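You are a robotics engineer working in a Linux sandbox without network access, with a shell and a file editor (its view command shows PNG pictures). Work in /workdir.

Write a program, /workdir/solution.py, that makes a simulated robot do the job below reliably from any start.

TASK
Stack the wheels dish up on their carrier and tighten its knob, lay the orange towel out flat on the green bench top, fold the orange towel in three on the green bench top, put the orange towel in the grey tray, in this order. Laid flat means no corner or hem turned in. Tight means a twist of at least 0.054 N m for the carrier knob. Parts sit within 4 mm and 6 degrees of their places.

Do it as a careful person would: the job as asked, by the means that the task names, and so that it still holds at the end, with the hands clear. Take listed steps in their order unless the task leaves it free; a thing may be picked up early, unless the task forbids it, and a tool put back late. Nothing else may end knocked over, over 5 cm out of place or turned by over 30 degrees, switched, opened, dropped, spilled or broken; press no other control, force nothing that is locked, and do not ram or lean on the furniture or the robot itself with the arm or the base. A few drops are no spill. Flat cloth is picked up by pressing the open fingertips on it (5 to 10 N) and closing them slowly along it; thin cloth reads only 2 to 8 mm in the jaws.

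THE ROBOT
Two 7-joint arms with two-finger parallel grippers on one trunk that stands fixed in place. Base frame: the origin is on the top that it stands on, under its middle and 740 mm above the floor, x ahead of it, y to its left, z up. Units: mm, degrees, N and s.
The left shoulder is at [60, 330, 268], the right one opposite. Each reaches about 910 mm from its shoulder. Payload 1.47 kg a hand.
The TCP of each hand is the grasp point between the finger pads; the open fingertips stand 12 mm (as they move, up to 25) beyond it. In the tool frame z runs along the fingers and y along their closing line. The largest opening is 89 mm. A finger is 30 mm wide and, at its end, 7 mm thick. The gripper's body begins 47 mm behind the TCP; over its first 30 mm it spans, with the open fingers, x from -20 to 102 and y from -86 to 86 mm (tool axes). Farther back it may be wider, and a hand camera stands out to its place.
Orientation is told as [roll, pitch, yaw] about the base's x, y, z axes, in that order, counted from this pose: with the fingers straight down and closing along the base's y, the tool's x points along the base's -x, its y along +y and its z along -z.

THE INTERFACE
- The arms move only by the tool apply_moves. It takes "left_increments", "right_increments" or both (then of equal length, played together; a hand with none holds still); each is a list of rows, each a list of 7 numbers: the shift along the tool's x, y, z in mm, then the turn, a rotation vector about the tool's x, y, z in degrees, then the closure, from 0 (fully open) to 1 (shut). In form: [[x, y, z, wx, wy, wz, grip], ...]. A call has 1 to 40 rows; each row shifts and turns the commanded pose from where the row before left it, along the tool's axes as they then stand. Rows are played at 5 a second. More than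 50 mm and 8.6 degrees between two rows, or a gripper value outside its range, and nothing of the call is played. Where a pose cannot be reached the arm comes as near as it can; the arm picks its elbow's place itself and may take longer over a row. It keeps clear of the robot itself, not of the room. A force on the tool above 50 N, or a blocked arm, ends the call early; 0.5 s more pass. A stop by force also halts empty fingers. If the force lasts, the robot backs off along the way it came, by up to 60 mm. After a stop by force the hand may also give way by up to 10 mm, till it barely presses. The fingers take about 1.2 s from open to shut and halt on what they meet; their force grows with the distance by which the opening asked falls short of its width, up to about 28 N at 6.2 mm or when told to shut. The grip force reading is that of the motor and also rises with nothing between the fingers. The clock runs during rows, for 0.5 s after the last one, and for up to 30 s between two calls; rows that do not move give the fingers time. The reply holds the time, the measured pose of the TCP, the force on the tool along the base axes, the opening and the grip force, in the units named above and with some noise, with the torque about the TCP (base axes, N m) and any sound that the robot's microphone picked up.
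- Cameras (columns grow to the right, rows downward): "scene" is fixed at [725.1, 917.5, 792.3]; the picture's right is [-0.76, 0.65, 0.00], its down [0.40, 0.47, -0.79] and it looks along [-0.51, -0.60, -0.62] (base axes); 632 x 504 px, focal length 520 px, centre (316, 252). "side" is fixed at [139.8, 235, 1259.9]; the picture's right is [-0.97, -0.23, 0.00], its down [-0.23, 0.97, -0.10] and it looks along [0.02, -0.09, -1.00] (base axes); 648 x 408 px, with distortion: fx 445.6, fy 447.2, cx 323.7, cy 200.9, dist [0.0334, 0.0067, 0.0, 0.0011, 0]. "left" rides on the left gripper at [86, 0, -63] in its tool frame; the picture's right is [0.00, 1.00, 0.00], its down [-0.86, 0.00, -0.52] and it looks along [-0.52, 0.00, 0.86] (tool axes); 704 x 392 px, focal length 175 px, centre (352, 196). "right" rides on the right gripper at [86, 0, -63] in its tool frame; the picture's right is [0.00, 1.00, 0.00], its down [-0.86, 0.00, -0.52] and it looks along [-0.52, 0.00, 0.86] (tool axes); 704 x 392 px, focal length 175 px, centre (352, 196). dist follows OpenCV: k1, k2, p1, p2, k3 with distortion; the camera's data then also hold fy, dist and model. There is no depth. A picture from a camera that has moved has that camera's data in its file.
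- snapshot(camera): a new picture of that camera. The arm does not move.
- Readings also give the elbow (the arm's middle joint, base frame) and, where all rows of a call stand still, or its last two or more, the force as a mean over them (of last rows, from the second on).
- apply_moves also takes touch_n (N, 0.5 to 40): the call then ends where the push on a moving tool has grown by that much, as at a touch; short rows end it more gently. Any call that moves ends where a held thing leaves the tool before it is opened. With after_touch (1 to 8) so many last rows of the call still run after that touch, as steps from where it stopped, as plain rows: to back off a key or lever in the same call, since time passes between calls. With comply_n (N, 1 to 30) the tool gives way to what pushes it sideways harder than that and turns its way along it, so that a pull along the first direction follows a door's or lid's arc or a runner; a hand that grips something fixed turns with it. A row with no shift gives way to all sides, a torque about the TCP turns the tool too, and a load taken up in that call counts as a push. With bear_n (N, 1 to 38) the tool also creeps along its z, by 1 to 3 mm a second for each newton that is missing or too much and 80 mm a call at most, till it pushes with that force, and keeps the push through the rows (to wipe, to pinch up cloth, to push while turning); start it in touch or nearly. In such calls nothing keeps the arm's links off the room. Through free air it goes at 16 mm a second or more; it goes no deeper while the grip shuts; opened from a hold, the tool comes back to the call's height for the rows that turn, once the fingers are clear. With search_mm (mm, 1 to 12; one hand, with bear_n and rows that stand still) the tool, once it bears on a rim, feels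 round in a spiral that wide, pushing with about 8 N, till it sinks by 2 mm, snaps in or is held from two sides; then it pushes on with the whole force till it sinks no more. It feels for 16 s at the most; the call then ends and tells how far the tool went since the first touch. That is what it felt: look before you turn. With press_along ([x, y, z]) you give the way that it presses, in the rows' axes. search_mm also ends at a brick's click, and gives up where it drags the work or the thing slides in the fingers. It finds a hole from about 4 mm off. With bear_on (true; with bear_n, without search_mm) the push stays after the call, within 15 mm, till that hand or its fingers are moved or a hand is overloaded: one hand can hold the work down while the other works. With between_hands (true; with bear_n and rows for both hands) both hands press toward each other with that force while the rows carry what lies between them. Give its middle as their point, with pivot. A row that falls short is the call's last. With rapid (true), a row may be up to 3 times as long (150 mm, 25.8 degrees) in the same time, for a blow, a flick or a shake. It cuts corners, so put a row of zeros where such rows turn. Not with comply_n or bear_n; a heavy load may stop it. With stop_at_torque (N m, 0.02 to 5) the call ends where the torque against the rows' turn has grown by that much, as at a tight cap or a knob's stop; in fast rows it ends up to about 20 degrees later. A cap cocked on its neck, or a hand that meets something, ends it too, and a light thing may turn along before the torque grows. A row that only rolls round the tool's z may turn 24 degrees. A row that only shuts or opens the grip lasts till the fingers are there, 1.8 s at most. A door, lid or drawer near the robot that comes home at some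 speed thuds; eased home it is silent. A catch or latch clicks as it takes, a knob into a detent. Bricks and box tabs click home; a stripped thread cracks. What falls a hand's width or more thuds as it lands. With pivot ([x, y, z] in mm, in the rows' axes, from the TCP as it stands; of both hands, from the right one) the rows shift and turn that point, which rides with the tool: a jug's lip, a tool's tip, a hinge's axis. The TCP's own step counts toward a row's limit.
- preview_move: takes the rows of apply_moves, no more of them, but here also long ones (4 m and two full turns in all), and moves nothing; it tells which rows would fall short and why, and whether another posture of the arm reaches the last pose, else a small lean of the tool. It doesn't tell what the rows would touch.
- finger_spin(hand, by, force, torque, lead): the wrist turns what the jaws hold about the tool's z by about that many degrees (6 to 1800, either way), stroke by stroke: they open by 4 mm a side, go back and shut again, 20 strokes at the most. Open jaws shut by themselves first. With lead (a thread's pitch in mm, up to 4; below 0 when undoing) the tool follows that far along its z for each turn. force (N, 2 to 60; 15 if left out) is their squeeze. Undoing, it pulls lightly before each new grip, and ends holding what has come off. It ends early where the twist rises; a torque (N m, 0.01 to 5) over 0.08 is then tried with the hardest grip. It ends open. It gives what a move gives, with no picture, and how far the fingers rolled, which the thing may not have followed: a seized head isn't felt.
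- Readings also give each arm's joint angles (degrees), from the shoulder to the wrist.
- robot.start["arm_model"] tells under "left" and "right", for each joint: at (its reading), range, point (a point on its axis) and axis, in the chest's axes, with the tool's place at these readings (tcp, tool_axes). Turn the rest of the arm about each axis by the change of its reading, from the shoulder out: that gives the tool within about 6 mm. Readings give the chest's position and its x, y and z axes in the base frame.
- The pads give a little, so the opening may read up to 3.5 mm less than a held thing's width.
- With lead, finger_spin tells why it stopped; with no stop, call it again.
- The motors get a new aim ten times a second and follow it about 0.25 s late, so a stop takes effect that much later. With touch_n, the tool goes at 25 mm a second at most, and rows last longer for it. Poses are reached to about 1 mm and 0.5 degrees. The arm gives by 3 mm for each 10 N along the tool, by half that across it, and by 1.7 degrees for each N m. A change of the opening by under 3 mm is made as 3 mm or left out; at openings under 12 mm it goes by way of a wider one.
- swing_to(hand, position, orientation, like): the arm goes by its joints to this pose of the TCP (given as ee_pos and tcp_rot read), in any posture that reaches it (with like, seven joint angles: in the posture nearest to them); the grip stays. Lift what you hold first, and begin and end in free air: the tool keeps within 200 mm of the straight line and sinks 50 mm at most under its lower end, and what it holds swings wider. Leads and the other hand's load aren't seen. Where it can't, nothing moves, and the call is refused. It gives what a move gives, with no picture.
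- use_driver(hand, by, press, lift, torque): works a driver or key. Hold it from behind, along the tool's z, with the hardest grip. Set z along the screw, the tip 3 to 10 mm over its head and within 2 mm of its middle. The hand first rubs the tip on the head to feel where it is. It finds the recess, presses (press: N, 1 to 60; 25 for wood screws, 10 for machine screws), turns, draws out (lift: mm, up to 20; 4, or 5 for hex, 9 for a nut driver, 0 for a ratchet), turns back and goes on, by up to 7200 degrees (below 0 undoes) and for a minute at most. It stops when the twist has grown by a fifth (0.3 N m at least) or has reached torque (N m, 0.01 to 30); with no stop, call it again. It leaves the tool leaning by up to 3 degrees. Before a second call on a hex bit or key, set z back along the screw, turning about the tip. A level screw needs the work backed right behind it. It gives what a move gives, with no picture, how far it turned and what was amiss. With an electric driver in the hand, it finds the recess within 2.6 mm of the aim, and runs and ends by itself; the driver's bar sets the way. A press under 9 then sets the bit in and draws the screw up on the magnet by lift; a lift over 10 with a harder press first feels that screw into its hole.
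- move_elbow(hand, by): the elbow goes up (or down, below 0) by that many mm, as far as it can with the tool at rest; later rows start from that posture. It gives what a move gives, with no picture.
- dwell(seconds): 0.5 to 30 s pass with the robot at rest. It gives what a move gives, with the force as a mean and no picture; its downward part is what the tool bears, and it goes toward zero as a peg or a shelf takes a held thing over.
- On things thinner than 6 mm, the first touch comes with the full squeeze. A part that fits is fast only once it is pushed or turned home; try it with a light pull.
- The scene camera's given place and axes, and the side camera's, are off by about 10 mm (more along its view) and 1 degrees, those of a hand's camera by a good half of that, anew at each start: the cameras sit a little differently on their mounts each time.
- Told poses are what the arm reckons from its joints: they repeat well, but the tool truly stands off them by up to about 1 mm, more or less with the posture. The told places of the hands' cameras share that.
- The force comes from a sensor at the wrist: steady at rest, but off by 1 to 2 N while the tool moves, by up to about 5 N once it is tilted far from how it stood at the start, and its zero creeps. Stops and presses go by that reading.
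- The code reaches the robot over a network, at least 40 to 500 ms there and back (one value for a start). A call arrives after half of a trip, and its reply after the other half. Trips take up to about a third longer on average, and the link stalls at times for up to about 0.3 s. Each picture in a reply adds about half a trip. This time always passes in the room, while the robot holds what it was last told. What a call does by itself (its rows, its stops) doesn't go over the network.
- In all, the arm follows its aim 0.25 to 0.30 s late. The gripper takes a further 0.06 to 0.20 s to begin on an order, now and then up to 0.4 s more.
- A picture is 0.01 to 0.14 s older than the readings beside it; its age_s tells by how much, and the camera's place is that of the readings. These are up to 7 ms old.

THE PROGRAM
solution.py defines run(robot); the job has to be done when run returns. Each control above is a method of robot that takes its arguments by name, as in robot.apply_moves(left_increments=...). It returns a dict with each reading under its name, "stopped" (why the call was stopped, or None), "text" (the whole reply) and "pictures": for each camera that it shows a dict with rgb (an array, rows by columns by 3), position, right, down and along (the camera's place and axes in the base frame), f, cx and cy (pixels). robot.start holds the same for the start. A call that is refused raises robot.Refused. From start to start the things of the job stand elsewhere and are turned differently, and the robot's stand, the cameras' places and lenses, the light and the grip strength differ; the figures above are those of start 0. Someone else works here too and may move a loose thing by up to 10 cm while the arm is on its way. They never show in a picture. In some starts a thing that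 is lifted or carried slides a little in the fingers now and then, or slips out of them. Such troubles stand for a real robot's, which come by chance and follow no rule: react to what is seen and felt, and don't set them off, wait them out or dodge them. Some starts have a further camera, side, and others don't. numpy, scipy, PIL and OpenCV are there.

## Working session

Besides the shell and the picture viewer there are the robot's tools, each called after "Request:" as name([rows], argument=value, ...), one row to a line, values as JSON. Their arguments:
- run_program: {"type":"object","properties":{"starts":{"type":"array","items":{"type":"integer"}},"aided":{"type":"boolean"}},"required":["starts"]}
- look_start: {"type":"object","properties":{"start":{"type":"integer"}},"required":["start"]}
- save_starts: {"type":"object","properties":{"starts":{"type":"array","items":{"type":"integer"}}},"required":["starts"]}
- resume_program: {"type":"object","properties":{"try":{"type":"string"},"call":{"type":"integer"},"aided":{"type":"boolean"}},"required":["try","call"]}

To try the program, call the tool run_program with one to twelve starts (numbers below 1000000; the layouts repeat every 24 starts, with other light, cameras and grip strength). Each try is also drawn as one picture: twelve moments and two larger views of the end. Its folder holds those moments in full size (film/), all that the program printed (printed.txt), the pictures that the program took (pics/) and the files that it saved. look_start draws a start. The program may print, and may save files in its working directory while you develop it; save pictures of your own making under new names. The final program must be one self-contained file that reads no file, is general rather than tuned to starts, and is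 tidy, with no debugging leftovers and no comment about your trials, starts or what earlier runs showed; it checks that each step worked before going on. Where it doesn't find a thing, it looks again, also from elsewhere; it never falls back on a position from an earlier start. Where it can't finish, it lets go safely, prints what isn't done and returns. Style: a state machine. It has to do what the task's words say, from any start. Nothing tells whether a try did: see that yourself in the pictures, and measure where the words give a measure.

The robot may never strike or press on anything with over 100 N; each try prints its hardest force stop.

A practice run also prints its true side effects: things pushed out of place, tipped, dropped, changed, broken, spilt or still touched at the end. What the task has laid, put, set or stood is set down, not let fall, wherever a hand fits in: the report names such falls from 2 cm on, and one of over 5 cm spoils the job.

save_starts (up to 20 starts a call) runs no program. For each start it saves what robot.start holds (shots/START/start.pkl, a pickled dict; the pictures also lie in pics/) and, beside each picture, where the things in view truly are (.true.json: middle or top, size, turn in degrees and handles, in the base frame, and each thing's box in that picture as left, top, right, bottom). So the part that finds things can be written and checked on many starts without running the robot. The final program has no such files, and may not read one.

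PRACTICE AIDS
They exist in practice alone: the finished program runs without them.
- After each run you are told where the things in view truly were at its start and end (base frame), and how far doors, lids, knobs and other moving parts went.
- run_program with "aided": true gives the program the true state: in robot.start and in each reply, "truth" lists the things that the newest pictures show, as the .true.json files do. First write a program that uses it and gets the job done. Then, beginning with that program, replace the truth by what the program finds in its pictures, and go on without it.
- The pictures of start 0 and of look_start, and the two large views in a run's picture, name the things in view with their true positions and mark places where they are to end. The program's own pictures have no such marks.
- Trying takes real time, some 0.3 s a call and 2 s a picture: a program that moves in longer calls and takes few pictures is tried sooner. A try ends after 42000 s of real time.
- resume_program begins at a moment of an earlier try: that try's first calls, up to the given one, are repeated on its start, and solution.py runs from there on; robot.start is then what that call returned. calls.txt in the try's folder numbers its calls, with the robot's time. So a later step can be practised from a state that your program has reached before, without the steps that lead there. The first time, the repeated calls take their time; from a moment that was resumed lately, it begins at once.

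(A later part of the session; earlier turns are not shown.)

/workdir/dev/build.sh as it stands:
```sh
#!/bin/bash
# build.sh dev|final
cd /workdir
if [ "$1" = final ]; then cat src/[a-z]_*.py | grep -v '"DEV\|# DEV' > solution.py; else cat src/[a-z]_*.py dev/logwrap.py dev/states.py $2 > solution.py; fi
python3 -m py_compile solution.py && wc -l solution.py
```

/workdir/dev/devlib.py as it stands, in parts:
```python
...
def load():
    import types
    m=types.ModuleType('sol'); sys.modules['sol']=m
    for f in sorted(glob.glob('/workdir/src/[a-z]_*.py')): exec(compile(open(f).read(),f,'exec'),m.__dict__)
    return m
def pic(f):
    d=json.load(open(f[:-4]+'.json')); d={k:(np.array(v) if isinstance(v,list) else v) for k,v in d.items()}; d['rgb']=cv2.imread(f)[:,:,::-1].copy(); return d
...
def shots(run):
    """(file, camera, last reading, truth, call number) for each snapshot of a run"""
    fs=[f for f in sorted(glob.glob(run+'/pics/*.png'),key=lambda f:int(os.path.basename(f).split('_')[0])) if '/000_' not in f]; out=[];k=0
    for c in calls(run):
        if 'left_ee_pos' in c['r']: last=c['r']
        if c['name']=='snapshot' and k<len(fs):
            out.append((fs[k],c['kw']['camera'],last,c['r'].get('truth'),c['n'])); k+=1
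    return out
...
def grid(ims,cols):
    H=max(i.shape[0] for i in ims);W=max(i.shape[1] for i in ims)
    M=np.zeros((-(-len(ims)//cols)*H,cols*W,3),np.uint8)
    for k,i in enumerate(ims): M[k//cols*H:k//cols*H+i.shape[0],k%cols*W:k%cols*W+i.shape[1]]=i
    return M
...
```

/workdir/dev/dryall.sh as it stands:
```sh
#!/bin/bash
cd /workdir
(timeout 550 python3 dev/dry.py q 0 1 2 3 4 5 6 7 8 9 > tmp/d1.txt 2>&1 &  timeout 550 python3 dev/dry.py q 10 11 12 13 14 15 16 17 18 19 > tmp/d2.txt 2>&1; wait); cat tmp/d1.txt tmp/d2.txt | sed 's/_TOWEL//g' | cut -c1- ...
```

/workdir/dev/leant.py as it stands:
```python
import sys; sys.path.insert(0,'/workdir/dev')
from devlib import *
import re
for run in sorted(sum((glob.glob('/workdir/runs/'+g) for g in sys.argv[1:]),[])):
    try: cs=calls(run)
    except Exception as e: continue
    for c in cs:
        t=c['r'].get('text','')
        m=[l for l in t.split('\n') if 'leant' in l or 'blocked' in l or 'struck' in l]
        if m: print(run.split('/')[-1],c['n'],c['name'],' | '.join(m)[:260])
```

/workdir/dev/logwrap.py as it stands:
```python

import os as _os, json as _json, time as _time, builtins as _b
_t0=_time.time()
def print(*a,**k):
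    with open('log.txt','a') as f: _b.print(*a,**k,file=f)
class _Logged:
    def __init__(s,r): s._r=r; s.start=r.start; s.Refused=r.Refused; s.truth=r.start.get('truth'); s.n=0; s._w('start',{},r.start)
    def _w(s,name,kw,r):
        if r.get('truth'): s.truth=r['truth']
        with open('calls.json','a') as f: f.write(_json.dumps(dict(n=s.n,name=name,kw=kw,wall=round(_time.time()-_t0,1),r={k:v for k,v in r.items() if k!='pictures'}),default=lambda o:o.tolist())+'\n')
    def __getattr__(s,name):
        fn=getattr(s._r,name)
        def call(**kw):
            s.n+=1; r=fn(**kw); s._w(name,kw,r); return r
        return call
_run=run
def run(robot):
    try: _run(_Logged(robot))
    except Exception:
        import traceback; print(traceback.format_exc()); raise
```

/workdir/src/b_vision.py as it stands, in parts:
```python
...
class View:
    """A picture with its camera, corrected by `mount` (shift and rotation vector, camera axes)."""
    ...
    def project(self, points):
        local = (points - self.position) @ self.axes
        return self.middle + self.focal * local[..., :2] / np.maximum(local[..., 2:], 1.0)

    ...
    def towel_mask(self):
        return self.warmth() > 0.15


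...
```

```bash
cd /workdir; dev/dryall.sh
```

```text
0 DONE 10 calls 73 elbows 8 t 127 cpu 12 -1.6 same -0.9 [223@10] D40/-7 F10/0/204 0.0 Sleft -80 0 [ -2. 207.] 0.0 -0.2 -0.2 {'swing STOW', 'swing SMOOTH'}
1 DONE 10 calls 73 elbows 5 t 145 cpu 13 -1.8 same -3.2 [222@-40] D15/-10 F-40/-4/204 0.0 Sright 50 0 [-1.  8.] 0.0 0.0 -0.6 {'swing LIFT', 'swing FOLD', 'swing SMOOTH', 'swing CHECK'}
2 DONE 10 calls 84 elbows 11 t 155 cpu 14 -3.5 same -1.5 [240@40] D35/-8 F220/-10/214 -2.1 Sright -50 0 [ -1. -19.] 0.0 -0.2 -0.6 {'swing LIFT', 'swing CHECK'}
3 DONE 10 calls 63 elbows 4 t 130 cpu 19 -16.0 same -0.6 [227@80] D45/0 F80/0/204 0.0 Sright 170 0 [ -1. 159.] 0.0 0.0 -1.3 
4 DONE 10 calls 77 elbows 6 t 158 cpu 14 -2.5 same -3.6 [232@35] D45/-3 F35/-20/213 -2.8 Sright 125 0 [ -2. 185.] 0.0 0.0 -3.3 {'swing SCOOP', 'swing LIFT', 'swing CHECK'}
5 DONE 10 calls 66 elbows 3 t 133 cpu 13 -1.1 same -2.0 [226@50] D30/-3 F50/-10/212 -1.3 Sleft -40 0 [ -1. -12.] 0.0 -0.1 -0.1 {'swing STOW', 'swing SMOOTH'}
6 DONE 10 calls 74 elbows 5 t 162 cpu 15 -2.7 same -2.0 [229@40] D45/0 F220/-13/213 -2.7 Sright -50 0 [ -3. 194.] 0.0 0.0 -1.0 {'swing FOLD', 'swing CHECK'}
7 DONE 10 calls 63 elbows 3 t 127 cpu 13 -0.8 same -3.5 [232@0] D35/0 F0/0/205 0.0 Sright 90 0 [-1. 26.] 0.0 0.0 -0.3 {'swing LIFT'}
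8 DONE 10 calls 58 elbows 1 t 118 cpu 12 -0.1 same -4.2 [231@0] D35/0 F0/0/205 0.0 Sright 90 0 [ -3. 172.] 0.0 0.0 -2.0 {'swing LIFT'}
9 DONE 10 calls 65 elbows 4 t 130 cpu 11 -1.9 same -3.8 [221@0] D35/0 F0/0/203 0.0 Sright 90 0 [ -2. 167.] 0.0 0.0 -2.1 {'swing LIFT'}
10 DONE 10 calls 73 elbows 6 t 155 cpu 14 -4.1 same -3.3 [222@40] D45/0 F220/-10/213 -3.0 Sright -50 0 [ -2. 201.] 0.0 0.0 0.0 {'swing LIFT', 'swing CHECK'}
11 DONE 9 calls 52 elbows 2 t 117 cpu 18 -6.2 same -4.0 [215@40] D0/-4 F40/-4/205 0.0 Sright -50 0 [ -1. -22.] -0.8 -0.1 -0.1 {'swing CHECK', 'swing FOLD'}
12 DONE 10 calls 72 elbows 6 t 148 cpu 22 -4.3 same -3.1 [227@65] D45/-4 F65/-4/205 0.0 Sright -25 0 [-1. 15.] 0.0 0.0 0.0 {'swing CHECK'}
13 DONE 10 calls 78 elbows 5 t 149 cpu 12 -2.9 same -1.9 [246@-40] D35/0 F-40/-10/213 -0.9 Sright 50 0 [ -3. 169.] 0.0 0.0 -1.3 {'swing LIFT', 'swing CHECK', 'swing SCOOP', 'swing FOLD'}
14 DONE 9 calls 61 elbows 5 t 123 cpu 11 -8.8 same -2.4 [226@-45] D0/-4 F-45/-4/205 0.0 Sright 45 0 [ -2. -27.] 0.0 -0.0 -0.2 {'swing LIFT', 'swing CHECK', 'swing FOLD'}
15 DONE 10 calls 75 elbows 7 t 142 cpu 12 -1.9 same -0.5 [241@0] D40/-6 F0/0/204 0.0 Sright 90 0 [-2. 16.] 0.0 -0.0 -0.4 {'swing LIFT', 'swing SMOOTH', 'swing FOLD'}
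16 DONE 9 calls 56 elbows 3 t 113 cpu 13 -0.2 same -5.3 [223@0] D10/0 F180/-6/213 -2.3 Sleft -90 0 [ -5. 184.] 0.0 -1.2 -2.4 {'swing LIFT', 'swing CHECK_TRAY', 'swing SCOOP', 'swing STOW'}
17 DONE 10 calls 75 elbows 6 t 133 cpu 12 0.0 same -4.5 [226@5] D45/-3 F185/-1/204 -1.2 Sleft 95 0 [ -3. 186.] 0.0 -0.6 -0.5 {'swing FOLD', 'swing LIFT', 'swing SMOOTH', 'swing SCOOP', 'swing STOW'}
18 DONE 10 calls 78 elbows 10 t 122 cpu 12 0.0 same -4.1 [231@5] D45/-16 F5/-13/213 -0.5 Sleft 95 0 [ -2. 184.] 0.0 0.0 0.0 {'swing SMOOTH', 'swing SCOOP', 'swing STOW'}
19 DONE 10 calls 86 elbows 11 t 156 cpu 11 -1.2 same -11.1 [222@-35] D45/0 F-35/-19/212 -1.8 Sright 55 0 [-1.  5.] 0.0 -0.0 -0.5 {'swing CHECK'}
```

```bash
cd /workdir; dev/build.sh dev
```

```text
2566 solution.py
```

Request:
run_program(starts=[265,268,271,275,276,277,278,279,280,281,282,283], aided=true)

```text
start 265: the program ran to its end; ended at 1351 s after 549 calls; force stops 0; side effects: none; picture: runs/037_start265/film.png
truly, at the start (base frame, mm): wheel carrier middle [231.0, -99.0, 64.0], turned -47.0 degrees; dish wheel middle [333.0, 155.0, 13.0], turned 85.0 degrees; dish wheel middle [434.0, 123.0, 13.0], turned -82.0 degrees; dish wheel middle [215.0, 229.0, 13.0], turned -97.0 degrees; dish wheel middle [295.0, 25.0, 13.0], turned 66.0 degrees; carrier knob middle [103.0, 29.0, 9.0], turned -46.0 degrees; orange towel middle [263.0, -284.0, 16.0], its own corners [[250.0, -377.0, 1.0], [193.0, -308.0, 1.0], [409.0, -216.0, 1.0], [299.0, -373.0, 1.0]], 32% lying open; green bench top top [180.0, -220.0, 0.0], turned 90.0 degrees; grey tray top [206.0, -526.0, 4.0], turned 98.0 degrees; grey tray middle [206.0, -526.0, 13.0], turned 98.0 degrees
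truly, at the end (base frame, mm): wheel carrier middle [231.0, -99.0, 64.0], turned -51.0 degrees; dish wheel middle [231.0, -100.0, 79.0], turned 77.0 degrees; dish wheel middle [231.0, -100.0, 53.0], turned -85.0 degrees; dish wheel middle [231.0, -100.0, 105.0], turned -100.0 degrees; dish wheel middle [231.0, -100.0, 27.0], turned 62.0 degrees; carrier knob middle [231.0, -99.0, 126.0], turned 53.0 degrees; orange towel middle [252.0, -535.0, 12.0], its own corners [[350.0, -440.0, 19.0], [130.0, -521.0, 15.0], [152.0, -622.0, 11.0], [379.0, -528.0, 10.0]], 32% lying open; green bench top top [180.0, -220.0, 0.0], turned 90.0 degrees; grey tray top [230.0, -528.0, 4.0], turned 98.0 degrees; grey tray middle [230.0, -528.0, 13.0], turned 98.0 degrees

start 268: the program ran to its end; ended at 665 s after 330 calls; force stops 0; side effects: none; picture: runs/037_start268/film.png
truly, at the start (base frame, mm): wheel carrier middle [255.0, -54.0, 64.0], turned 163.0 degrees; dish wheel middle [375.0, -88.0, 13.0], turned 176.0 degrees; dish wheel middle [414.0, 238.0, 13.0], turned 67.0 degrees; dish wheel middle [114.0, -20.0, 13.0], turned 115.0 degrees; dish wheel middle [382.0, 45.0, 13.0], turned 124.0 degrees; carrier knob middle [497.0, 39.0, 9.0], turned 114.0 degrees; orange towel middle [309.0, -283.0, 18.0], its own corners [[263.0, -345.0, 1.0], [210.0, -261.0, 1.0], [409.0, -270.0, 1.0], [319.0, -315.0, 6.0]], 30% lying open; green bench top top [180.0, -220.0, 0.0], turned 90.0 degrees; grey tray top [194.0, -545.0, 4.0], turned 95.0 degrees; grey tray middle [194.0, -545.0, 13.0], turned 95.0 degrees
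truly, at the end (base frame, mm): wheel carrier middle [300.0, -19.0, 64.0], turned 152.0 degrees; dish wheel middle [299.0, -19.0, 27.0], turned 156.0 degrees; dish wheel middle [300.0, -19.0, 79.0], turned 60.0 degrees; dish wheel middle [300.0, -19.0, 105.0], turned 105.0 degrees; dish wheel middle [300.0, -19.0, 53.0], turned 114.0 degrees; carrier knob middle [300.0, -19.0, 126.0], turned -164.0 degrees; orange towel middle [226.0, -539.0, 9.0], its own corners [[88.0, -514.0, 7.0], [337.0, -469.0, 5.0], [357.0, -572.0, 10.0], [105.0, -595.0, 15.0]], 34% lying open; green bench top top [180.0, -220.0, 0.0], turned 90.0 degrees; grey tray top [225.0, -548.0, 4.0], turned 95.0 degrees; grey tray middle [225.0, -548.0, 13.0], turned 95.0 degrees

start 271: the program ran to its end; ended at 1099 s after 503 calls; force stops 0; side effects: none; picture: runs/037_start271/film.png
truly, at the start (base frame, mm): wheel carrier middle [419.0, 278.0, 64.0], turned 156.0 degrees; dish wheel middle [319.0, 76.0, 13.0], turned 172.0 degrees; dish wheel middle [163.0, 77.0, 13.0], turned 6.0 degrees; dish wheel middle [258.0, 315.0, 13.0], turned -42.0 degrees; dish wheel middle [229.0, 216.0, 13.0], turned 127.0 degrees; carrier knob middle [441.0, 116.0, 9.0], turned 95.0 degrees; orange towel middle [344.0, -176.0, 13.0], its own corners [[296.0, -246.0, 1.0], [262.0, -158.0, 1.0], [496.0, -143.0, 4.0], [399.0, -209.0, 9.0]], 38% lying open; green bench top top [180.0, -120.0, 0.0], turned 90.0 degrees; grey tray top [315.0, -448.0, 4.0], turned 116.0 degrees; grey tray middle [315.0, -448.0, 13.0], turned 116.0 degrees
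truly, at the end (base frame, mm): wheel carrier middle [418.0, 279.0, 64.0], turned 158.0 degrees; dish wheel middle [418.0, 279.0, 79.0], turned 174.0 degrees; dish wheel middle [418.0, 279.0, 105.0], turned 7.0 degrees; dish wheel middle [418.0, 279.0, 27.0], turned -40.0 degrees; dish wheel middle [418.0, 279.0, 53.0], turned 128.0 degrees; carrier knob middle [418.0, 279.0, 126.0], turned -11.0 degrees; orange towel middle [308.0, -450.0, 9.0], its own corners [[433.0, -439.0, 17.0], [223.0, -553.0, 5.0], [171.0, -474.0, 23.0], [384.0, -347.0, 29.0]], 34% lying open; green bench top top [180.0, -120.0, 0.0], turned 90.0 degrees; grey tray top [315.0, -448.0, 4.0], turned 116.0 degrees; grey tray middle [315.0, -448.0, 13.0], turned 116.0 degrees

start 275: the program ran to its end; ended at 523 s after 272 calls; force stops 0; side effects: none; picture: runs/037_start275/film.png
truly, at the start (base frame, mm): wheel carrier middle [249.0, 117.0, 64.0], turned 16.0 degrees; dish wheel middle [402.0, -63.0, 13.0], turned -66.0 degrees; dish wheel middle [501.0, -50.0, 13.0], turned -68.0 degrees; dish wheel middle [407.0, 137.0, 13.0], turned -153.0 degrees; dish wheel middle [153.0, -79.0, 13.0], turned -120.0 degrees; carrier knob middle [401.0, 17.0, 9.0], turned 52.0 degrees; orange towel middle [350.0, -312.0, 13.0], its own corners [[299.0, -372.0, 1.0], [263.0, -274.0, 1.0], [523.0, -273.0, 1.0], [393.0, -444.0, 1.0]], 44% lying open; green bench top top [180.0, -220.0, 0.0], turned 90.0 degrees; grey tray top [220.0, -606.0, 4.0], turned 68.0 degrees; grey tray middle [220.0, -606.0, 13.0], turned 68.0 degrees
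truly, at the end (base frame, mm): wheel carrier middle [249.0, 117.0, 64.0], turned 15.0 degrees; dish wheel middle [250.0, 118.0, 79.0], turned -67.0 degrees; dish wheel middle [250.0, 118.0, 105.0], turned -69.0 degrees; dish wheel middle [250.0, 118.0, 27.0], turned -154.0 degrees; dish wheel middle [250.0, 118.0, 53.0], turned -123.0 degrees; carrier knob middle [249.0, 117.0, 126.0], turned -80.0 degrees; orange towel middle [231.0, -593.0, 8.0], its own corners [[137.0, -487.0, 16.0], [363.0, -603.0, 7.0], [319.0, -692.0, 8.0], [98.0, -588.0, 5.0]], 33% lying open; green bench top top [180.0, -220.0, 0.0], turned 90.0 degrees; grey tray top [220.0, -607.0, 4.0], turned 68.0 degrees; grey tray middle [220.0, -607.0, 13.0], turned 68.0 degrees

start 276: the program ran to its end; ended at 1384 s after 659 calls; force stops 0; side effects: none; picture: runs/037_start276/film.png
truly, at the start (base frame, mm): wheel carrier middle [103.0, -188.0, 64.0], turned 147.0 degrees; dish wheel middle [487.0, 12.0, 13.0], turned 143.0 degrees; dish wheel middle [351.0, 277.0, 13.0], turned 60.0 degrees; dish wheel middle [467.0, 113.0, 13.0], turned 1.0 degrees; dish wheel middle [203.0, 97.0, 13.0], turned -126.0 degrees; carrier knob middle [321.0, -97.0, 9.0], turned -14.0 degrees; orange towel middle [350.0, -281.0, 14.0], its own corners [[249.0, -380.0, 1.0], [257.0, -306.0, 1.0], [497.0, -196.0, 1.0], [455.0, -385.0, 1.0]], 43% lying open; green bench top top [180.0, -220.0, 0.0], turned 90.0 degrees; grey tray top [204.0, -606.0, 4.0], turned 105.0 degrees; grey tray middle [204.0, -606.0, 13.0], turned 105.0 degrees
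truly, at the end (base frame, mm): wheel carrier middle [103.0, -188.0, 64.0], turned 144.0 degrees; dish wheel middle [103.0, -189.0, 53.0], turned 173.0 degrees; dish wheel middle [103.0, -189.0, 105.0], turned 64.0 degrees; dish wheel middle [103.0, -189.0, 79.0], turned 2.0 degrees; dish wheel middle [103.0, -188.0, 27.0], turned 17.0 degrees; carrier knob middle [103.0, -188.0, 126.0], turned 2.0 degrees; orange towel middle [202.0, -610.0, 10.0], its own corners [[59.0, -590.0, 5.0], [299.0, -534.0, 5.0], [342.0, -624.0, 16.0], [103.0, -688.0, 25.0]], 33% lying open; green bench top top [180.0, -220.0, 0.0], turned 90.0 degrees; grey tray top [206.0, -606.0, 4.0], turned 105.0 degrees; grey tray middle [206.0, -606.0, 13.0], turned 105.0 degrees

start 277: the program ran to its end; ended at 459 s after 248 calls; force stops 0; side effects: none; picture: runs/037_start277/film.png
truly, at the start (base frame, mm): wheel carrier middle [464.0, 24.0, 64.0], turned -158.0 degrees; dish wheel middle [441.0, 208.0, 13.0], turned -109.0 degrees; dish wheel middle [149.0, 162.0, 13.0], turned 136.0 degrees; dish wheel middle [165.0, -70.0, 13.0], turned -64.0 degrees; dish wheel middle [280.0, 218.0, 13.0], turned -10.0 degrees; carrier knob middle [306.0, 1.0, 9.0], turned -109.0 degrees; orange towel middle [285.0, -279.0, 18.0], its own corners [[206.0, -377.0, 1.0], [206.0, -268.0, 1.0], [430.0, -231.0, 2.0], [366.0, -371.0, 2.0]], 34% lying open; green bench top top [180.0, -220.0, 0.0], turned 90.0 degrees; grey tray top [334.0, -504.0, 4.0], turned 79.0 degrees; grey tray middle [334.0, -504.0, 13.0], turned 79.0 degrees
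truly, at the end (base frame, mm): wheel carrier middle [463.0, 24.0, 64.0], turned -159.0 degrees; dish wheel middle [463.0, 24.0, 27.0], turned -107.0 degrees; dish wheel middle [463.0, 24.0, 105.0], turned 135.0 degrees; dish wheel middle [463.0, 24.0, 79.0], turned -65.0 degrees; dish wheel middle [463.0, 24.0, 53.0], turned -8.0 degrees; carrier knob middle [463.0, 24.0, 126.0], turned 74.0 degrees; orange towel middle [338.0, -506.0, 7.0], its own corners [[443.0, -601.0, 5.0], [200.0, -538.0, 5.0], [223.0, -432.0, 8.0], [472.0, -461.0, 7.0]], 38% lying open; green bench top top [180.0, -220.0, 0.0], turned 90.0 degrees; grey tray top [334.0, -504.0, 4.0], turned 79.0 degrees; grey tray middle [334.0, -504.0, 13.0], turned 79.0 degrees

start 278: the program ran to its end; ended at 1355 s after 583 calls; force stops 0; side effects: none; picture: runs/037_start278/film.png
truly, at the start (base frame, mm): wheel carrier middle [204.0, -80.0, 64.0], turned 125.0 degrees; dish wheel middle [389.0, 33.0, 13.0], turned -143.0 degrees; dish wheel middle [485.0, 49.0, 13.0], turned 61.0 degrees; dish wheel middle [103.0, 46.0, 13.0], turned 128.0 degrees; dish wheel middle [202.0, 193.0, 13.0], turned 82.0 degrees; carrier knob middle [350.0, 205.0, 9.0], turned 18.0 degrees; orange towel middle [266.0, -286.0, 15.0], its own corners [[221.0, -344.0, 1.0], [170.0, -252.0, 1.0], [435.0, -252.0, 1.0], [299.0, -427.0, 1.0]], 42% lying open; green bench top top [180.0, -220.0, 0.0], turned 90.0 degrees; grey tray top [302.0, -621.0, 4.0], turned 63.0 degrees; grey tray middle [302.0, -621.0, 13.0], turned 63.0 degrees
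truly, at the end (base frame, mm): wheel carrier middle [205.0, -79.0, 64.0], turned 102.0 degrees; dish wheel middle [204.0, -78.0, 27.0], turned -140.0 degrees; dish wheel middle [204.0, -79.0, 79.0], turned 39.0 degrees; dish wheel middle [204.0, -79.0, 105.0], turned 105.0 degrees; dish wheel middle [204.0, -79.0, 53.0], turned 45.0 degrees; carrier knob middle [205.0, -79.0, 126.0], turned 51.0 degrees; orange towel middle [302.0, -625.0, 8.0], its own corners [[216.0, -520.0, 8.0], [436.0, -630.0, 5.0], [383.0, -737.0, 5.0], [187.0, -631.0, 5.0]], 34% lying open; green bench top top [180.0, -220.0, 0.0], turned 90.0 degrees; grey tray top [302.0, -621.0, 4.0], turned 63.0 degrees; grey tray middle [302.0, -621.0, 13.0], turned 63.0 degrees

start 279: the program ran to its end; ended at 797 s after 379 calls; force stops 0; side effects: none; picture: runs/037_start279/film.png
truly, at the start (base frame, mm): wheel carrier middle [371.0, 210.0, 64.0], turned -95.0 degrees; dish wheel middle [263.0, 99.0, 13.0], turned 64.0 degrees; dish wheel middle [417.0, 39.0, 13.0], turned -107.0 degrees; dish wheel middle [47.0, 112.0, 13.0], turned -126.0 degrees; dish wheel middle [147.0, 8.0, 13.0], turned 47.0 degrees; carrier knob middle [229.0, 25.0, 9.0], turned -174.0 degrees; orange towel middle [313.0, -204.0, 17.0], its own corners [[302.0, -294.0, 1.0], [219.0, -233.0, 1.0], [415.0, -74.0, 1.0], [402.0, -297.0, 1.0]], 39% lying open; green bench top top [180.0, -120.0, 0.0], turned 90.0 degrees; grey tray top [333.0, -469.0, 4.0], turned 106.0 degrees; grey tray middle [333.0, -469.0, 13.0], turned 106.0 degrees
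truly, at the end (base frame, mm): wheel carrier middle [371.0, 210.0, 64.0], turned -95.0 degrees; dish wheel middle [370.0, 210.0, 27.0], turned 65.0 degrees; dish wheel middle [371.0, 210.0, 53.0], turned -107.0 degrees; dish wheel middle [370.0, 210.0, 105.0], turned -163.0 degrees; dish wheel middle [370.0, 210.0, 79.0], turned 48.0 degrees; carrier knob middle [371.0, 210.0, 126.0], turned 57.0 degrees; orange towel middle [341.0, -449.0, 10.0], its own corners [[221.0, -474.0, 10.0], [438.0, -376.0, 18.0], [470.0, -483.0, 5.0], [221.0, -512.0, 5.0]], 31% lying open; green bench top top [180.0, -120.0, 0.0], turned 90.0 degrees; grey tray top [341.0, -465.0, 4.0], turned 106.0 degrees; grey tray middle [341.0, -465.0, 13.0], turned 106.0 degrees

start 280: the program ran to its end; ended at 2214 s after 1053 calls; force stops 0; side effects: tyre towel on the floor; picture: runs/037_start280/film.png
truly, at the start (base frame, mm): wheel carrier middle [274.0, 118.0, 64.0], turned 174.0 degrees; dish wheel middle [376.0, 146.0, 13.0], turned 117.0 degrees; dish wheel middle [111.0, 148.0, 13.0], turned 115.0 degrees; dish wheel middle [391.0, 258.0, 13.0], turned 171.0 degrees; dish wheel middle [235.0, 271.0, 13.0], turned 29.0 degrees; carrier knob middle [305.0, 295.0, 9.0], turned -177.0 degrees; orange towel middle [272.0, -52.0, 18.0], its own corners [[221.0, -162.0, 23.0], [183.0, -71.0, 1.0], [388.0, 66.0, 1.0], [327.0, -77.0, 3.0]], 38% lying open; green bench top top [180.0, -20.0, 0.0], turned 90.0 degrees; grey tray top [336.0, -381.0, 4.0], turned 94.0 degrees; grey tray middle [336.0, -381.0, 13.0], turned 94.0 degrees
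truly, at the end (base frame, mm): wheel carrier middle [273.0, 114.0, 64.0], turned 91.0 degrees; dish wheel middle [273.0, 113.0, 27.0], turned 64.0 degrees; dish wheel middle [274.0, 113.0, 105.0], turned 32.0 degrees; dish wheel middle [273.0, 113.0, 79.0], turned 90.0 degrees; dish wheel middle [273.0, 113.0, 53.0], turned -55.0 degrees; carrier knob middle [273.0, 114.0, 126.0], turned 128.0 degrees; orange towel middle [613.0, -272.0, -723.0], its own corners [[633.0, -266.0, -732.0], [528.0, -337.0, -733.0], [716.0, -165.0, -739.0], [633.0, -304.0, -739.0]], 27% lying open; green bench top top [180.0, -20.0, 0.0], turned 90.0 degrees; grey tray top [336.0, -381.0, 4.0], turned 94.0 degrees; grey tray middle [336.0, -381.0, 13.0], turned 94.0 degrees

start 281: the program ran to its end; ended at 1282 s after 590 calls; force stops 0; side effects: none; picture: runs/037_start281/film.png
truly, at the start (base frame, mm): wheel carrier middle [243.0, 199.0, 64.0], turned -69.0 degrees; dish wheel middle [124.0, 443.0, 13.0], turned 173.0 degrees; dish wheel middle [435.0, 227.0, 13.0], turned 37.0 degrees; dish wheel middle [260.0, 397.0, 13.0], turned 84.0 degrees; dish wheel middle [351.0, 328.0, 13.0], turned 2.0 degrees; carrier knob middle [138.0, 192.0, 9.0], turned -94.0 degrees; orange towel middle [278.0, -47.0, 19.0], its own corners [[225.0, -120.0, 1.0], [178.0, -27.0, 1.0], [440.0, -18.0, 1.0], [314.0, -175.0, 30.0]], 35% lying open; green bench top top [180.0, -20.0, 0.0], turned 90.0 degrees; grey tray top [329.0, -264.0, 4.0], turned 96.0 degrees; grey tray middle [329.0, -264.0, 13.0], turned 96.0 degrees
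truly, at the end (base frame, mm): wheel carrier middle [243.0, 198.0, 64.0], turned -80.0 degrees; dish wheel middle [243.0, 198.0, 105.0], turned 136.0 degrees; dish wheel middle [243.0, 197.0, 53.0], turned 27.0 degrees; dish wheel middle [244.0, 198.0, 79.0], turned -17.0 degrees; dish wheel middle [243.0, 198.0, 27.0], turned -9.0 degrees; carrier knob middle [243.0, 198.0, 126.0], turned 62.0 degrees; orange towel middle [333.0, -268.0, 9.0], its own corners [[206.0, -231.0, 5.0], [459.0, -221.0, 5.0], [460.0, -317.0, 10.0], [226.0, -308.0, 39.0]], 33% lying open; green bench top top [180.0, -20.0, 0.0], turned 90.0 degrees; grey tray top [329.0, -264.0, 4.0], turned 96.0 degrees; grey tray middle [329.0, -264.0, 13.0], turned 96.0 degrees

start 282: the program ran to its end; ended at 1147 s after 450 calls; force stops 0; side effects: none; picture: runs/037_start282/film.png
truly, at the start (base frame, mm): wheel carrier middle [250.0, 306.0, 64.0], turned 151.0 degrees; dish wheel middle [448.0, 383.0, 13.0], turned 97.0 degrees; dish wheel middle [445.0, 555.0, 13.0], turned 169.0 degrees; dish wheel middle [417.0, 466.0, 13.0], turned -106.0 degrees; dish wheel middle [151.0, 604.0, 13.0], turned -32.0 degrees; carrier knob middle [154.0, 419.0, 9.0], turned -125.0 degrees; orange towel middle [357.0, 130.0, 13.0], its own corners [[251.0, 24.0, 1.0], [254.0, 136.0, 1.0], [518.0, 213.0, 1.0], [425.0, 101.0, 26.0]], 42% lying open; green bench top top [180.0, 180.0, 0.0], turned 90.0 degrees; grey tray top [265.0, -128.0, 4.0], turned 94.0 degrees; grey tray middle [265.0, -128.0, 13.0], turned 94.0 degrees
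truly, at the end (base frame, mm): wheel carrier middle [250.0, 305.0, 64.0], turned 150.0 degrees; dish wheel middle [249.0, 304.0, 53.0], turned 95.0 degrees; dish wheel middle [250.0, 305.0, 79.0], turned 168.0 degrees; dish wheel middle [250.0, 305.0, 27.0], turned 172.0 degrees; dish wheel middle [250.0, 305.0, 105.0], turned -32.0 degrees; carrier knob middle [250.0, 305.0, 126.0], turned 98.0 degrees; orange towel middle [265.0, -122.0, 9.0], its own corners [[171.0, -176.0, 16.0], [390.0, -139.0, 5.0], [389.0, -72.0, 24.0], [141.0, -91.0, 21.0]], 35% lying open; green bench top top [180.0, 180.0, 0.0], turned 90.0 degrees; grey tray top [263.0, -128.0, 4.0], turned 94.0 degrees

start 283: the program ran to its end; ended at 3020 s after 1196 calls; force stops 0; side effects: none; picture: runs/037_start283/film.png
truly, at the start (base frame, mm): wheel carrier middle [271.0, 59.0, 64.0], turned 132.0 degrees; dish wheel middle [511.0, 117.0, 13.0], turned 156.0 degrees; dish wheel middle [313.0, 324.0, 13.0], turned 135.0 degrees; dish wheel middle [115.0, 223.0, 13.0], turned 29.0 degrees; dish wheel middle [400.0, 27.0, 13.0], turned 126.0 degrees; carrier knob middle [215.0, 162.0, 9.0], turned -162.0 degrees; orange towel middle [361.0, -149.0, 16.0], its own corners [[301.0, -225.0, 1.0], [275.0, -125.0, 1.0], [490.0, -141.0, 2.0], [407.0, -275.0, 1.0]], 40% lying open; green bench top top [180.0, -120.0, 0.0], turned 90.0 degrees; grey tray top [245.0, -521.0, 4.0], turned 95.0 degrees
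truly, at the end (base frame, mm): wheel carrier middle [271.0, 59.0, 64.0], turned 116.0 degrees; dish wheel middle [271.0, 59.0, 53.0], turned 140.0 degrees; dish wheel middle [271.0, 59.0, 79.0], turned 120.0 degrees; dish wheel middle [271.0, 59.0, 105.0], turned 13.0 degrees; dish wheel middle [271.0, 59.0, 27.0], turned 109.0 degrees; carrier knob middle [271.0, 59.0, 126.0], turned 64.0 degrees; orange towel middle [360.0, -266.0, 6.0], its own corners [[458.0, -190.0, 5.0], [347.0, -378.0, 1.0], [244.0, -345.0, 9.0], [368.0, -151.0, 24.0]], 33% lying open; green bench top top [180.0, -120.0, 0.0], turned 90.0 degrees; grey tray top [245.0, -521.0, 4.0], turned 95.0 degrees; grey tray middle [245.0, -521.0, 13.0], turned 95.0 degrees
```

```bash
cd /workdir; cat dev/tale.py; python3 dev/tale.py 037 280 283 | cut -c1-6000
```

```text
"""tale.py RUN starts: one compact line per towel cycle"""
import sys,re
for s in sys.argv[2:]:
    out=[];on=False
    for l in open(f'/workdir/runs/{sys.argv[1]}_start{s}/log.txt'):
        w=re.sub(r'[\[\],]',' ',l).split()
        if len(w)<2: continue
        if w[0]!='DEV': out.append('{'+l.strip()[:70]+'}'); continue
        k=w[1]
        if k=='CHECK_TOWEL' and not on: on=True; out.append('@%s'%w[3])
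        if k=='LIFT_TOWEL': out.append('|#'+w[2])
        elif k=='outline' and on: out.append('%d'%float(w[7]))
        elif k=='widths': out.append(('' if len(w)==4 else 'one')+('miss' if min(map(float,w[2:]))<1.15 else ''))
        elif k=='site': out.append('s%d'%float(w[5]))
        elif k=='side' and w[2]=='flip': out.append('FLIP')
        elif k=='flat': out.append('(%d)'%round(float(w[4])))
        elif k=='flip': out.append('TURN')
        elif k=='brush': out.append('BRUSH%s'%w[4])
        elif k=='REGAIN_TOWEL': out.append('REGAIN')
        elif k=='drag': out.append('d%d'%float(w[3]))
        elif k=='FOLD_TOWEL': out.append('FOLD#'+w[2])
        elif k=='SCOOP_TOWEL': out.append('SC#'+w[2])
        elif k=='scoop': out.append('w'+w[2])
        elif k=='shape': out.append('%dx%d'%(float(w[2]),float(w[3])))
        elif k=='STOW_TOWEL': out.append('STOW#'+w[2])
        elif k in('tray','carrier') and w[2]=='moved': out.append(k+'-moved')
    print(s,' '.join(filter(None,out)))
280 @284.1 37 |#156 s218 83 |#173 s210 81 |#187 s298 92 (18) |#214 s144 64 |#232 s184 71 |#256 s173 88 (34) d25 95 (5) d45 96 (6) d45 97 (7) d40 97 (7) |#352 s231 96 (11) d40 97 (5) BRUSH12 98 (5) d5 |#396 s223 95 (14) d35 97 (6) d30 98 (4) d30 98 (4) BRUSH12 98 (5) |#483 TURN s221 97 (22) d45 98 (16) BRUSH12 99 (18) |#527 TURN s237 95 (12) d45 97 (5) d40 98 (4) BRUSH12 98 (4) |#590 TURN s219 91 (43) d40 91 (39) BRUSH12 92 (39) |#636 TURN miss 90 (38) |#650 TURN s234 92 (38) d30 95 (22) d45 96 (9) FOLD#692 93 (30) d25 96 (14) d45 97 (7) FOLD#737 33 259x119 SC#748 w7.9 w7.3 STOW#763 254x134 31 31 254x133 |#775 {LIFT_TOWEL: there is no clear way for the arm} 32 |#778 s296 42 |#792 s208 91 (28) d10 |#811 TURN s225 88 (56) d15 89 (54) |#849 TURN {LIFT_TOWEL: the towel slipped out} REGAIN {REGAIN_TOWEL: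 stopped in row 5 (left hand): the held thing left the to} {CHECK_TOWEL: the towel is not in view} {CHECK_TOWEL: the towel is not in view} {CHECK_TOWEL: the towel is not in view} {CHECK_TOWEL: the towel is not in view} {CHECK_TOWEL: the towel is not in view} {CHECK_TOWEL: the towel is not in view} {CHECK_TOWEL: the towel is not in view} {CHECK_TOWEL: the towel is not in view} {CHECK_TOWEL: the towel is not in view} {CHECK_TOWEL: the towel is not in view} {CHECK_TOWEL: the towel is not in view} {CHECK_TOWEL: the towel is not in view} {CHECK_TOWEL: the towel is not in view} {CHECK_TOWEL: the towel is not in view} {CHECK_TOWEL: the towel is not in view} {CHECK_TOWEL: the towel is not in view} {CHECK_TOWEL: the towel is not in view} {CHECK_TOWEL: the towel is not in view} {CHECK_TOWEL: the towel is not in view} {CHECK_TOWEL: the towel is not in view} {Not done: lay the towel out flat, fold the towel in three, put the tow}
283 @324.1 41 |#156 s180 87 (33) d45 93 (24) d45 91 (26) |#234 {LIFT_TOWEL: the towel slipped out} REGAIN s0 44 |#249 s351 37 |#268 43 |#277 one s0 47 |#292 s263 81 |#319 s250 79 |#351 s273 76 |#374 miss 78 |#385 80 |#395 s253 {LAY_TOWEL: there is no room for the elbow} REGAIN s253 68 |#427 68 |#435 s209 91 (50) d25 93 (50) |#486 s213 93 (49) d35 93 (49) BRUSH28 95 (49) |#556 TURN s208 89 (62) d45 91 (63) BRUSH27 92 (70) d25 92 (76) d15 93 (73) |#654 TURN miss 91 (87) d30 92 (83) |#693 TURN s262 85 (53) |#719 s229 77 |#744 miss 77 |#757 79 |#768 one s0 47 |#787 s257 85 (28) |#811 s173 89 (27) d45 94 (20) d35 95 (20) |#870 s223 93 (15) d25 96 (22) d25 98 (14) d40 97 (13) BRUSH22 97 (13) |#983 TURN s234 86 (52) d45 87 (69) d25 87 (69) BRUSH24 87 (67) |#1072 TURN s241 94 (18) d15 95 (13) FOLD#1118 33 269x124 SC#1132 w5.1 33 265x125 SC#1150 w6.1 w5.1 31 263x119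 SC#1163 w13.4 32 260x124 SC#1174 w9.0 32 259x126 SC#1184 w11.2 {Not done: lay the towel out flat, put the towel in the tray}
```

```bash
cd /workdir; python3 dev/leant.py '037*' | tail -20; python3 dev/traypics.py 037
```

```text
037_start265 235 apply_moves stopped in row 15 (left hand): the arm was blocked (arm near the robot's body); the commanded pose is now the measured one
```

View /workdir/tmp/a.png

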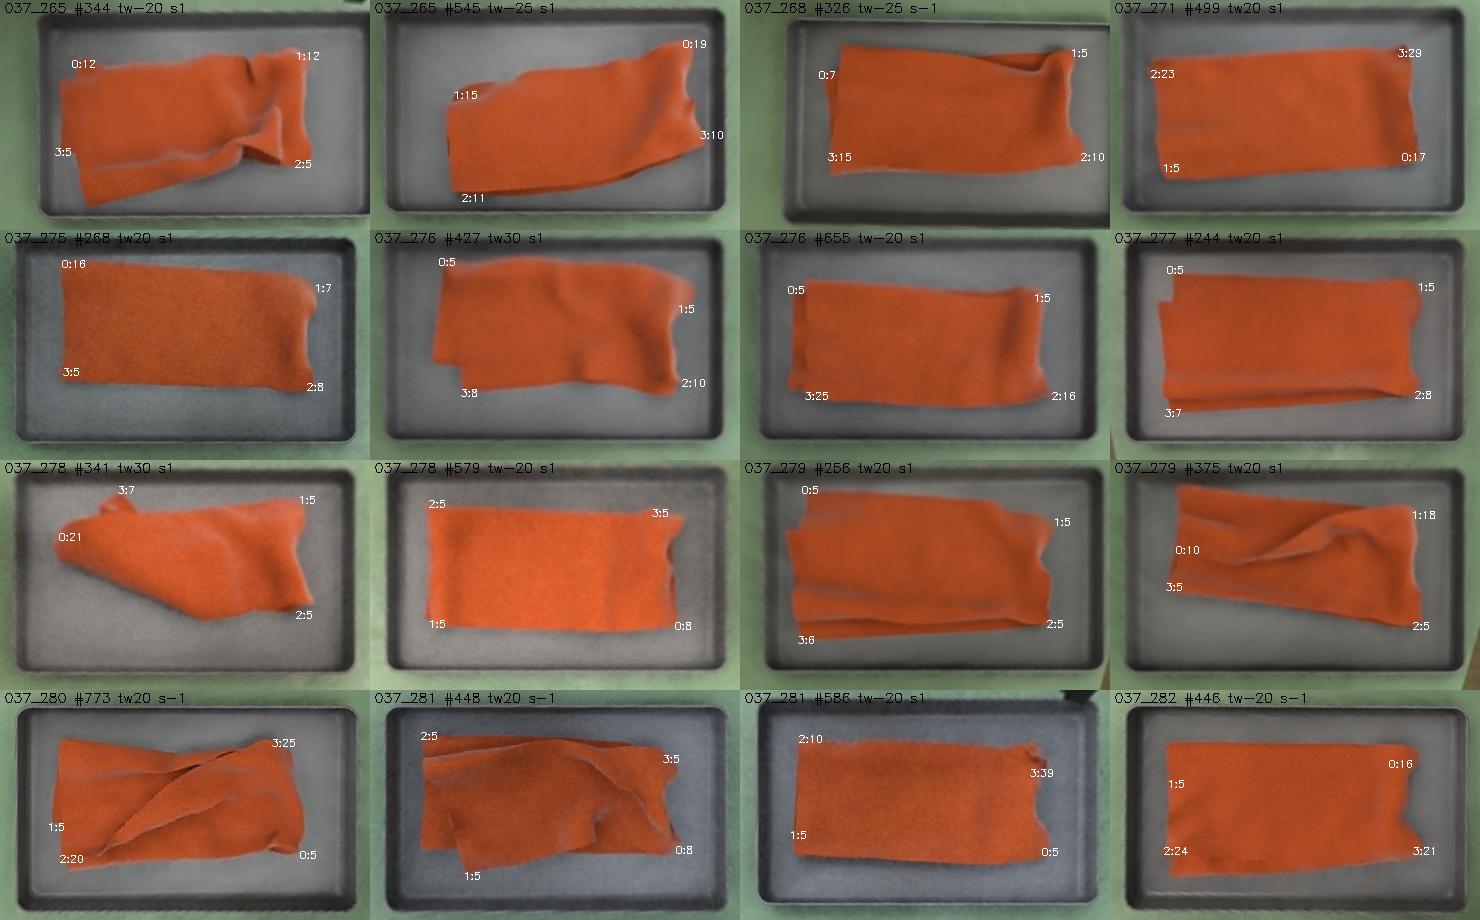

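```bash
cd /workdir; python3 dev/tale.py 037 265 268 271 275 276 277 278 279 281 282 | cut -c1-1500; cat dev/stowpics.py | head -30
```

```text
265 @311.2 31 |#160 s223 73 |#180 s215 75 |#191 s242 67 |#213 {LIFT_TOWEL: an arm fell short} 68 |#232 {LIFT_TOWEL: stopped in row 15 (left hand): the arm was blocked (arm ne} 68 |#252 s212 84 |#265 s232 94 (12) d25 96 (0) FOLD#299 32 261x117 SC#310 w9.7 31 260x120 SC#324 w7.6 w7.6 STOW#334 256x151 33 33 255x150 |#346 one s0 33 |#365 s223 78 |#378 s225 96 (13) d45 97 (10) |#416 s230 94 (30) d15 98 (13) d25 98 (9) FOLD#478 33 260x120 SC#490 w4.4 32 257x118 SC#506 w6.9 w5.3 31 256x121 SC#519 w6.9 w6.0 STOW#530 267x129 33 {The job is done.}
268 @242.1 31 |#146 s178 68 |#173 s274 85 (50) |#190 s190 95 (12) d45 96 (2) d45 98 (-1) FOLD#265 33 262x120 SC#280 w11.5 32 259x120 SC#295 w5.2 31 255x119 SC#308 w6.7 w6.3 STOW#318 264x133 33 {The job is done.}
271 @254.9 38 |#146 s189 69 |#160 s132 70 |#177 miss 72 |#191 72 |#197 s183 70 |#217 s105 69 |#228 72 |#240 s181 72 |#254 one s0 46 |#264 s298 55 |#281 s195 72 |#304 s230 95 (23) d45 98 (8) d45 99 (6) d45 98 (5) d45 99 (5) |#403 s237 97 (10) d45 99 (6) BRUSH12 99 (0) FOLD#459 33 271x118 SC#470 w6.7 w6.4 STOW#482 269x128 36 {The job is done.}
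275 @258.0 42 |#151 s187 94 (12) d30 97 (0) d30 97 (1) FOLD#229 33 261x118 SC#240 w6.4 w6.0 STOW#253 261x125 33 {The job is done.}
276 {BRING_OVER_ROD: stopped in row 7 (left hand): the held thing left the } @423.4 41 |#263 s197 89 (21) d45 92 (21) |#311 s240 97 (-2) d45 98 (-4) FOLD#354 34 265x125 SC#364 w13.7 34 266x128 SC#380 w10.4 33 263x123 SC#390 w10.4 32 266x119 SC#403 w6.5 w6.5 STOW#414 264x141 34 34 265x141 |#429 one s0 23 |#445 s119 40 |#467 s176 63 |#483 {LIFT_TOWEL: stopped in row 4 (left hand): the held thing left the tool} REGAIN s0 28 |#497 s229 51 |#529 s223 92 (25) d45 97 (13) d45 96 (14) |#578 TURN s228 97 (8) d45 98 (6) FOLD#610 33 258x118 SC#620 w10.4 32 255x121 SC#636 w6.8 w6.8 STOW#645 268x126 33 {The job is done.}
277 @241.8 33 |#148 s177 92 (19) d45 97 (2) d35 97 (1) FOLD#213 32 258x118 SC#224 w6.7 w6.7 STOW#235 266x143 36 {The job is done.}
278 {BRING_OVER_ROD: stopped in row 6 (left hand): the held thing left the } @368.2 42 |#203 s225 94 (10) d20 96 (1) d30 97 (-3) FOLD#265 33 261x118 SC#278 w5.6 30 257x119 SC#290 w11.6 30 250x121 SC#302 w10.4 30 251x121 SC#315 w6.8 w6.0 STOW#324 263x128 26 26 262x128 |#343 one s0 31 |#362 31 |#371 s76 39 |#389 s177 43 |#405 {LIFT_TOWEL: the towel slipped out} REGAIN s0 39 |#421 s175 58 |#437 s237 59 |#451 s222 59 |#467 one s0 54 |#478 s297 81 |#493 s203 96 (6) d25 98 (-1) FOLD#538 34 261x127 SC#550 w12.3 33 256x129 SC#564 w6.8 w6.8 STOW#572 259x126 34 {The job is done.}
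279 @277.6 38 |#152 s222 95 (9) d45 97 (-1) FOLD#212 33 260x118 SC#228 w7.3 w7.3 STOW#239 270x152 39 39 270x151 |#258 one s0 34 |#269 s270 56 |#287 s216 95 (12) d45 96 (2) d45 98 (-1) FOLD#336 33 260x119 SC#354 w5.9 w5.9 STOW#366 260x125 31 {The job is done.}
281 @282.4 35 |#157 miss 36 |#171 s295 49 |#185 s317 83 |#202 miss 86 (40) |#216 miss 88 (41) |#230 s275 91 (9) |#250 s204 94 (11) d45 96 (9) BRUSH13 96 (9) |#304 TURN s210 87 (57) d45 89 (51) d40 89 (49) |#361 TURN s288 94 (25) |#384 s222 96 (10) d45 98 (-1) FOLD#418 33 264x118 SC#431 w7.2 w6.8 STOW#441 263x140 33 33 263x140 |#450 s103 54 |#477 s219 94 (26) d45 97 (5) d45 98 (3) FOLD#545 32 259x117 SC#556 w12.3 32 258x121 SC#570 w6.5 w6.1 STOW#579 259x126 33 {The job is done.}
282 @396.5 40 |#176 s238 87 |#196 s226 95 (12) d45 97 (1) d45 97 (6) d45 98 (2) FOLD#273 32 270x130 |#289 s246 36 |#309 s249 35 |#334 s237 52 |#364 s228 95 (6) d45 97 (-2) FOLD#396 34 260x125 SC#413 w10.4 33 256x124 SC#429 w6.4 w6.0 STOW#438 262x138 35 {The job is done.}
"""pictures from the last STOW on: stowpics.py RUN starts"""
import sys,re; sys.path.insert(0,'/workdir/dev')
from devlib import *
S=load(); rows=[]; N=int(os.environ.get('N',6)); Z=230
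for s in sys.argv[2:]:
    run=glob.glob(f'/workdir/runs/{s}*' if sys.argv[1]=='-' else f'/workdir/runs/{sys.argv[1]}_start{s}')[0]; n0=[int(l.split()[2]) for l in open(run+'/log.txt') if l.startswith('DEV STOW')][0]
    SH=shots(run); k=max([i for i,x in enumerate(SH) if x[4]<=n0] or [0]); ims=[]
    for f,cam,last,tr,n in SH[k:]:
        t=[x for x in tr or [] if x['name']=='orange towel']
        if not t or (cam!='scene' and last[cam+'_ee_pos'][2]<150): continue
        t=t[0]; v=S.View(pic(f)); c=np.array(t['centre']); p=v.project(c); sc=Z/(340*v.focal[0]/np.linalg.norm(c-v.position))
        im=cv2.warpAffine(cv2.imread(f),np.array([[sc,0,Z/2-sc*p[0]],[0,sc,Z/2-sc*p[1]]]),(Z,Z),flags=cv2.INTER_CUBIC)
        for j,q in enumerate(t['own_corners']): u=(v.project(np.array(q))-p)*sc+Z/2; cv2.putText(im,str(j),(int(u[0])-3,int(u[1])+3),0,.35,(0,0,0))
        cv2.putText(im,f"{s} #{n} {t['lies_open']} z{t['top_z']:.0f}",(4,14),0,.5,(255,255,255)); ims.append(im)
    rows+=(ims+[ims[0]*0]*N)[:N]
cv2.imwrite('/workdir/tmp/a.png',grid(rows,N))
```

```bash
cd /workdir; cat > dev/stowseq.py <<'E'
"""stowseq.py RUN_startS:STOWcall ...: before the scoop, at the trial lift, hanging over the tray, in the tray"""
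import sys,re; sys.path.insert(0,'/workdir/dev')
from devlib import *
S=load(); rows=[]; Z=250
for a in sys.argv[1:]:
    name,n0=a.split(':'); n0=int(n0); run='/workdir/runs/'+name; SH=shots(run)
    k=min(i for i,x in enumerate(SH) if x[4]>n0); ims=[]
    for f,cam,last,tr,n in [SH[k-2],SH[k-1],SH[k],SH[k+1]]:
        t=[x for x in tr or [] if x['name']=='orange towel']
        im=cv2.imread(f); v=S.View(pic(f))
        if not t: ims.append(cv2.resize(im,(Z*3//2,Z))); continue
        t=t[0]; m=np.argwhere(v.towel_mask()[:340]); lo,hi=np.percentile(m,1,0),np.percentile(m,99,0); p=((lo+hi)/2)[::-1]; sc=min(Z/(hi-lo+30)[0],1.5*Z/(hi-lo+30)[1])
        im=cv2.warpAffine(im,np.array([[sc,0,.75*Z-sc*p[0]],[0,sc,Z/2-sc*p[1]]]),(Z*3//2,Z),flags=cv2.INTER_CUBIC)
        for j,q in enumerate(t['own_corners']): u=(v.project(np.array(q))-p)*sc+(.75*Z,Z/2); cv2.putText(im,'%d:%d'%(j,q[2]),(int(u[0])-3,int(u[1])+3),0,.4,(255,255,255))
        cv2.putText(im,f"{name[-3:]} #{n} {t['lies_open']}",(4,14),0,.5,(255,255,0)); ims.append(im)
    rows+=ims
cv2.imwrite('/workdir/tmp/a.png',grid(rows,4))
E
python3 dev/stowseq.py 037_start265:334 037_start276:414 037_start278:324 037_start279:239 037_start279:366 037_start280:763
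```

```text
(no output)
```

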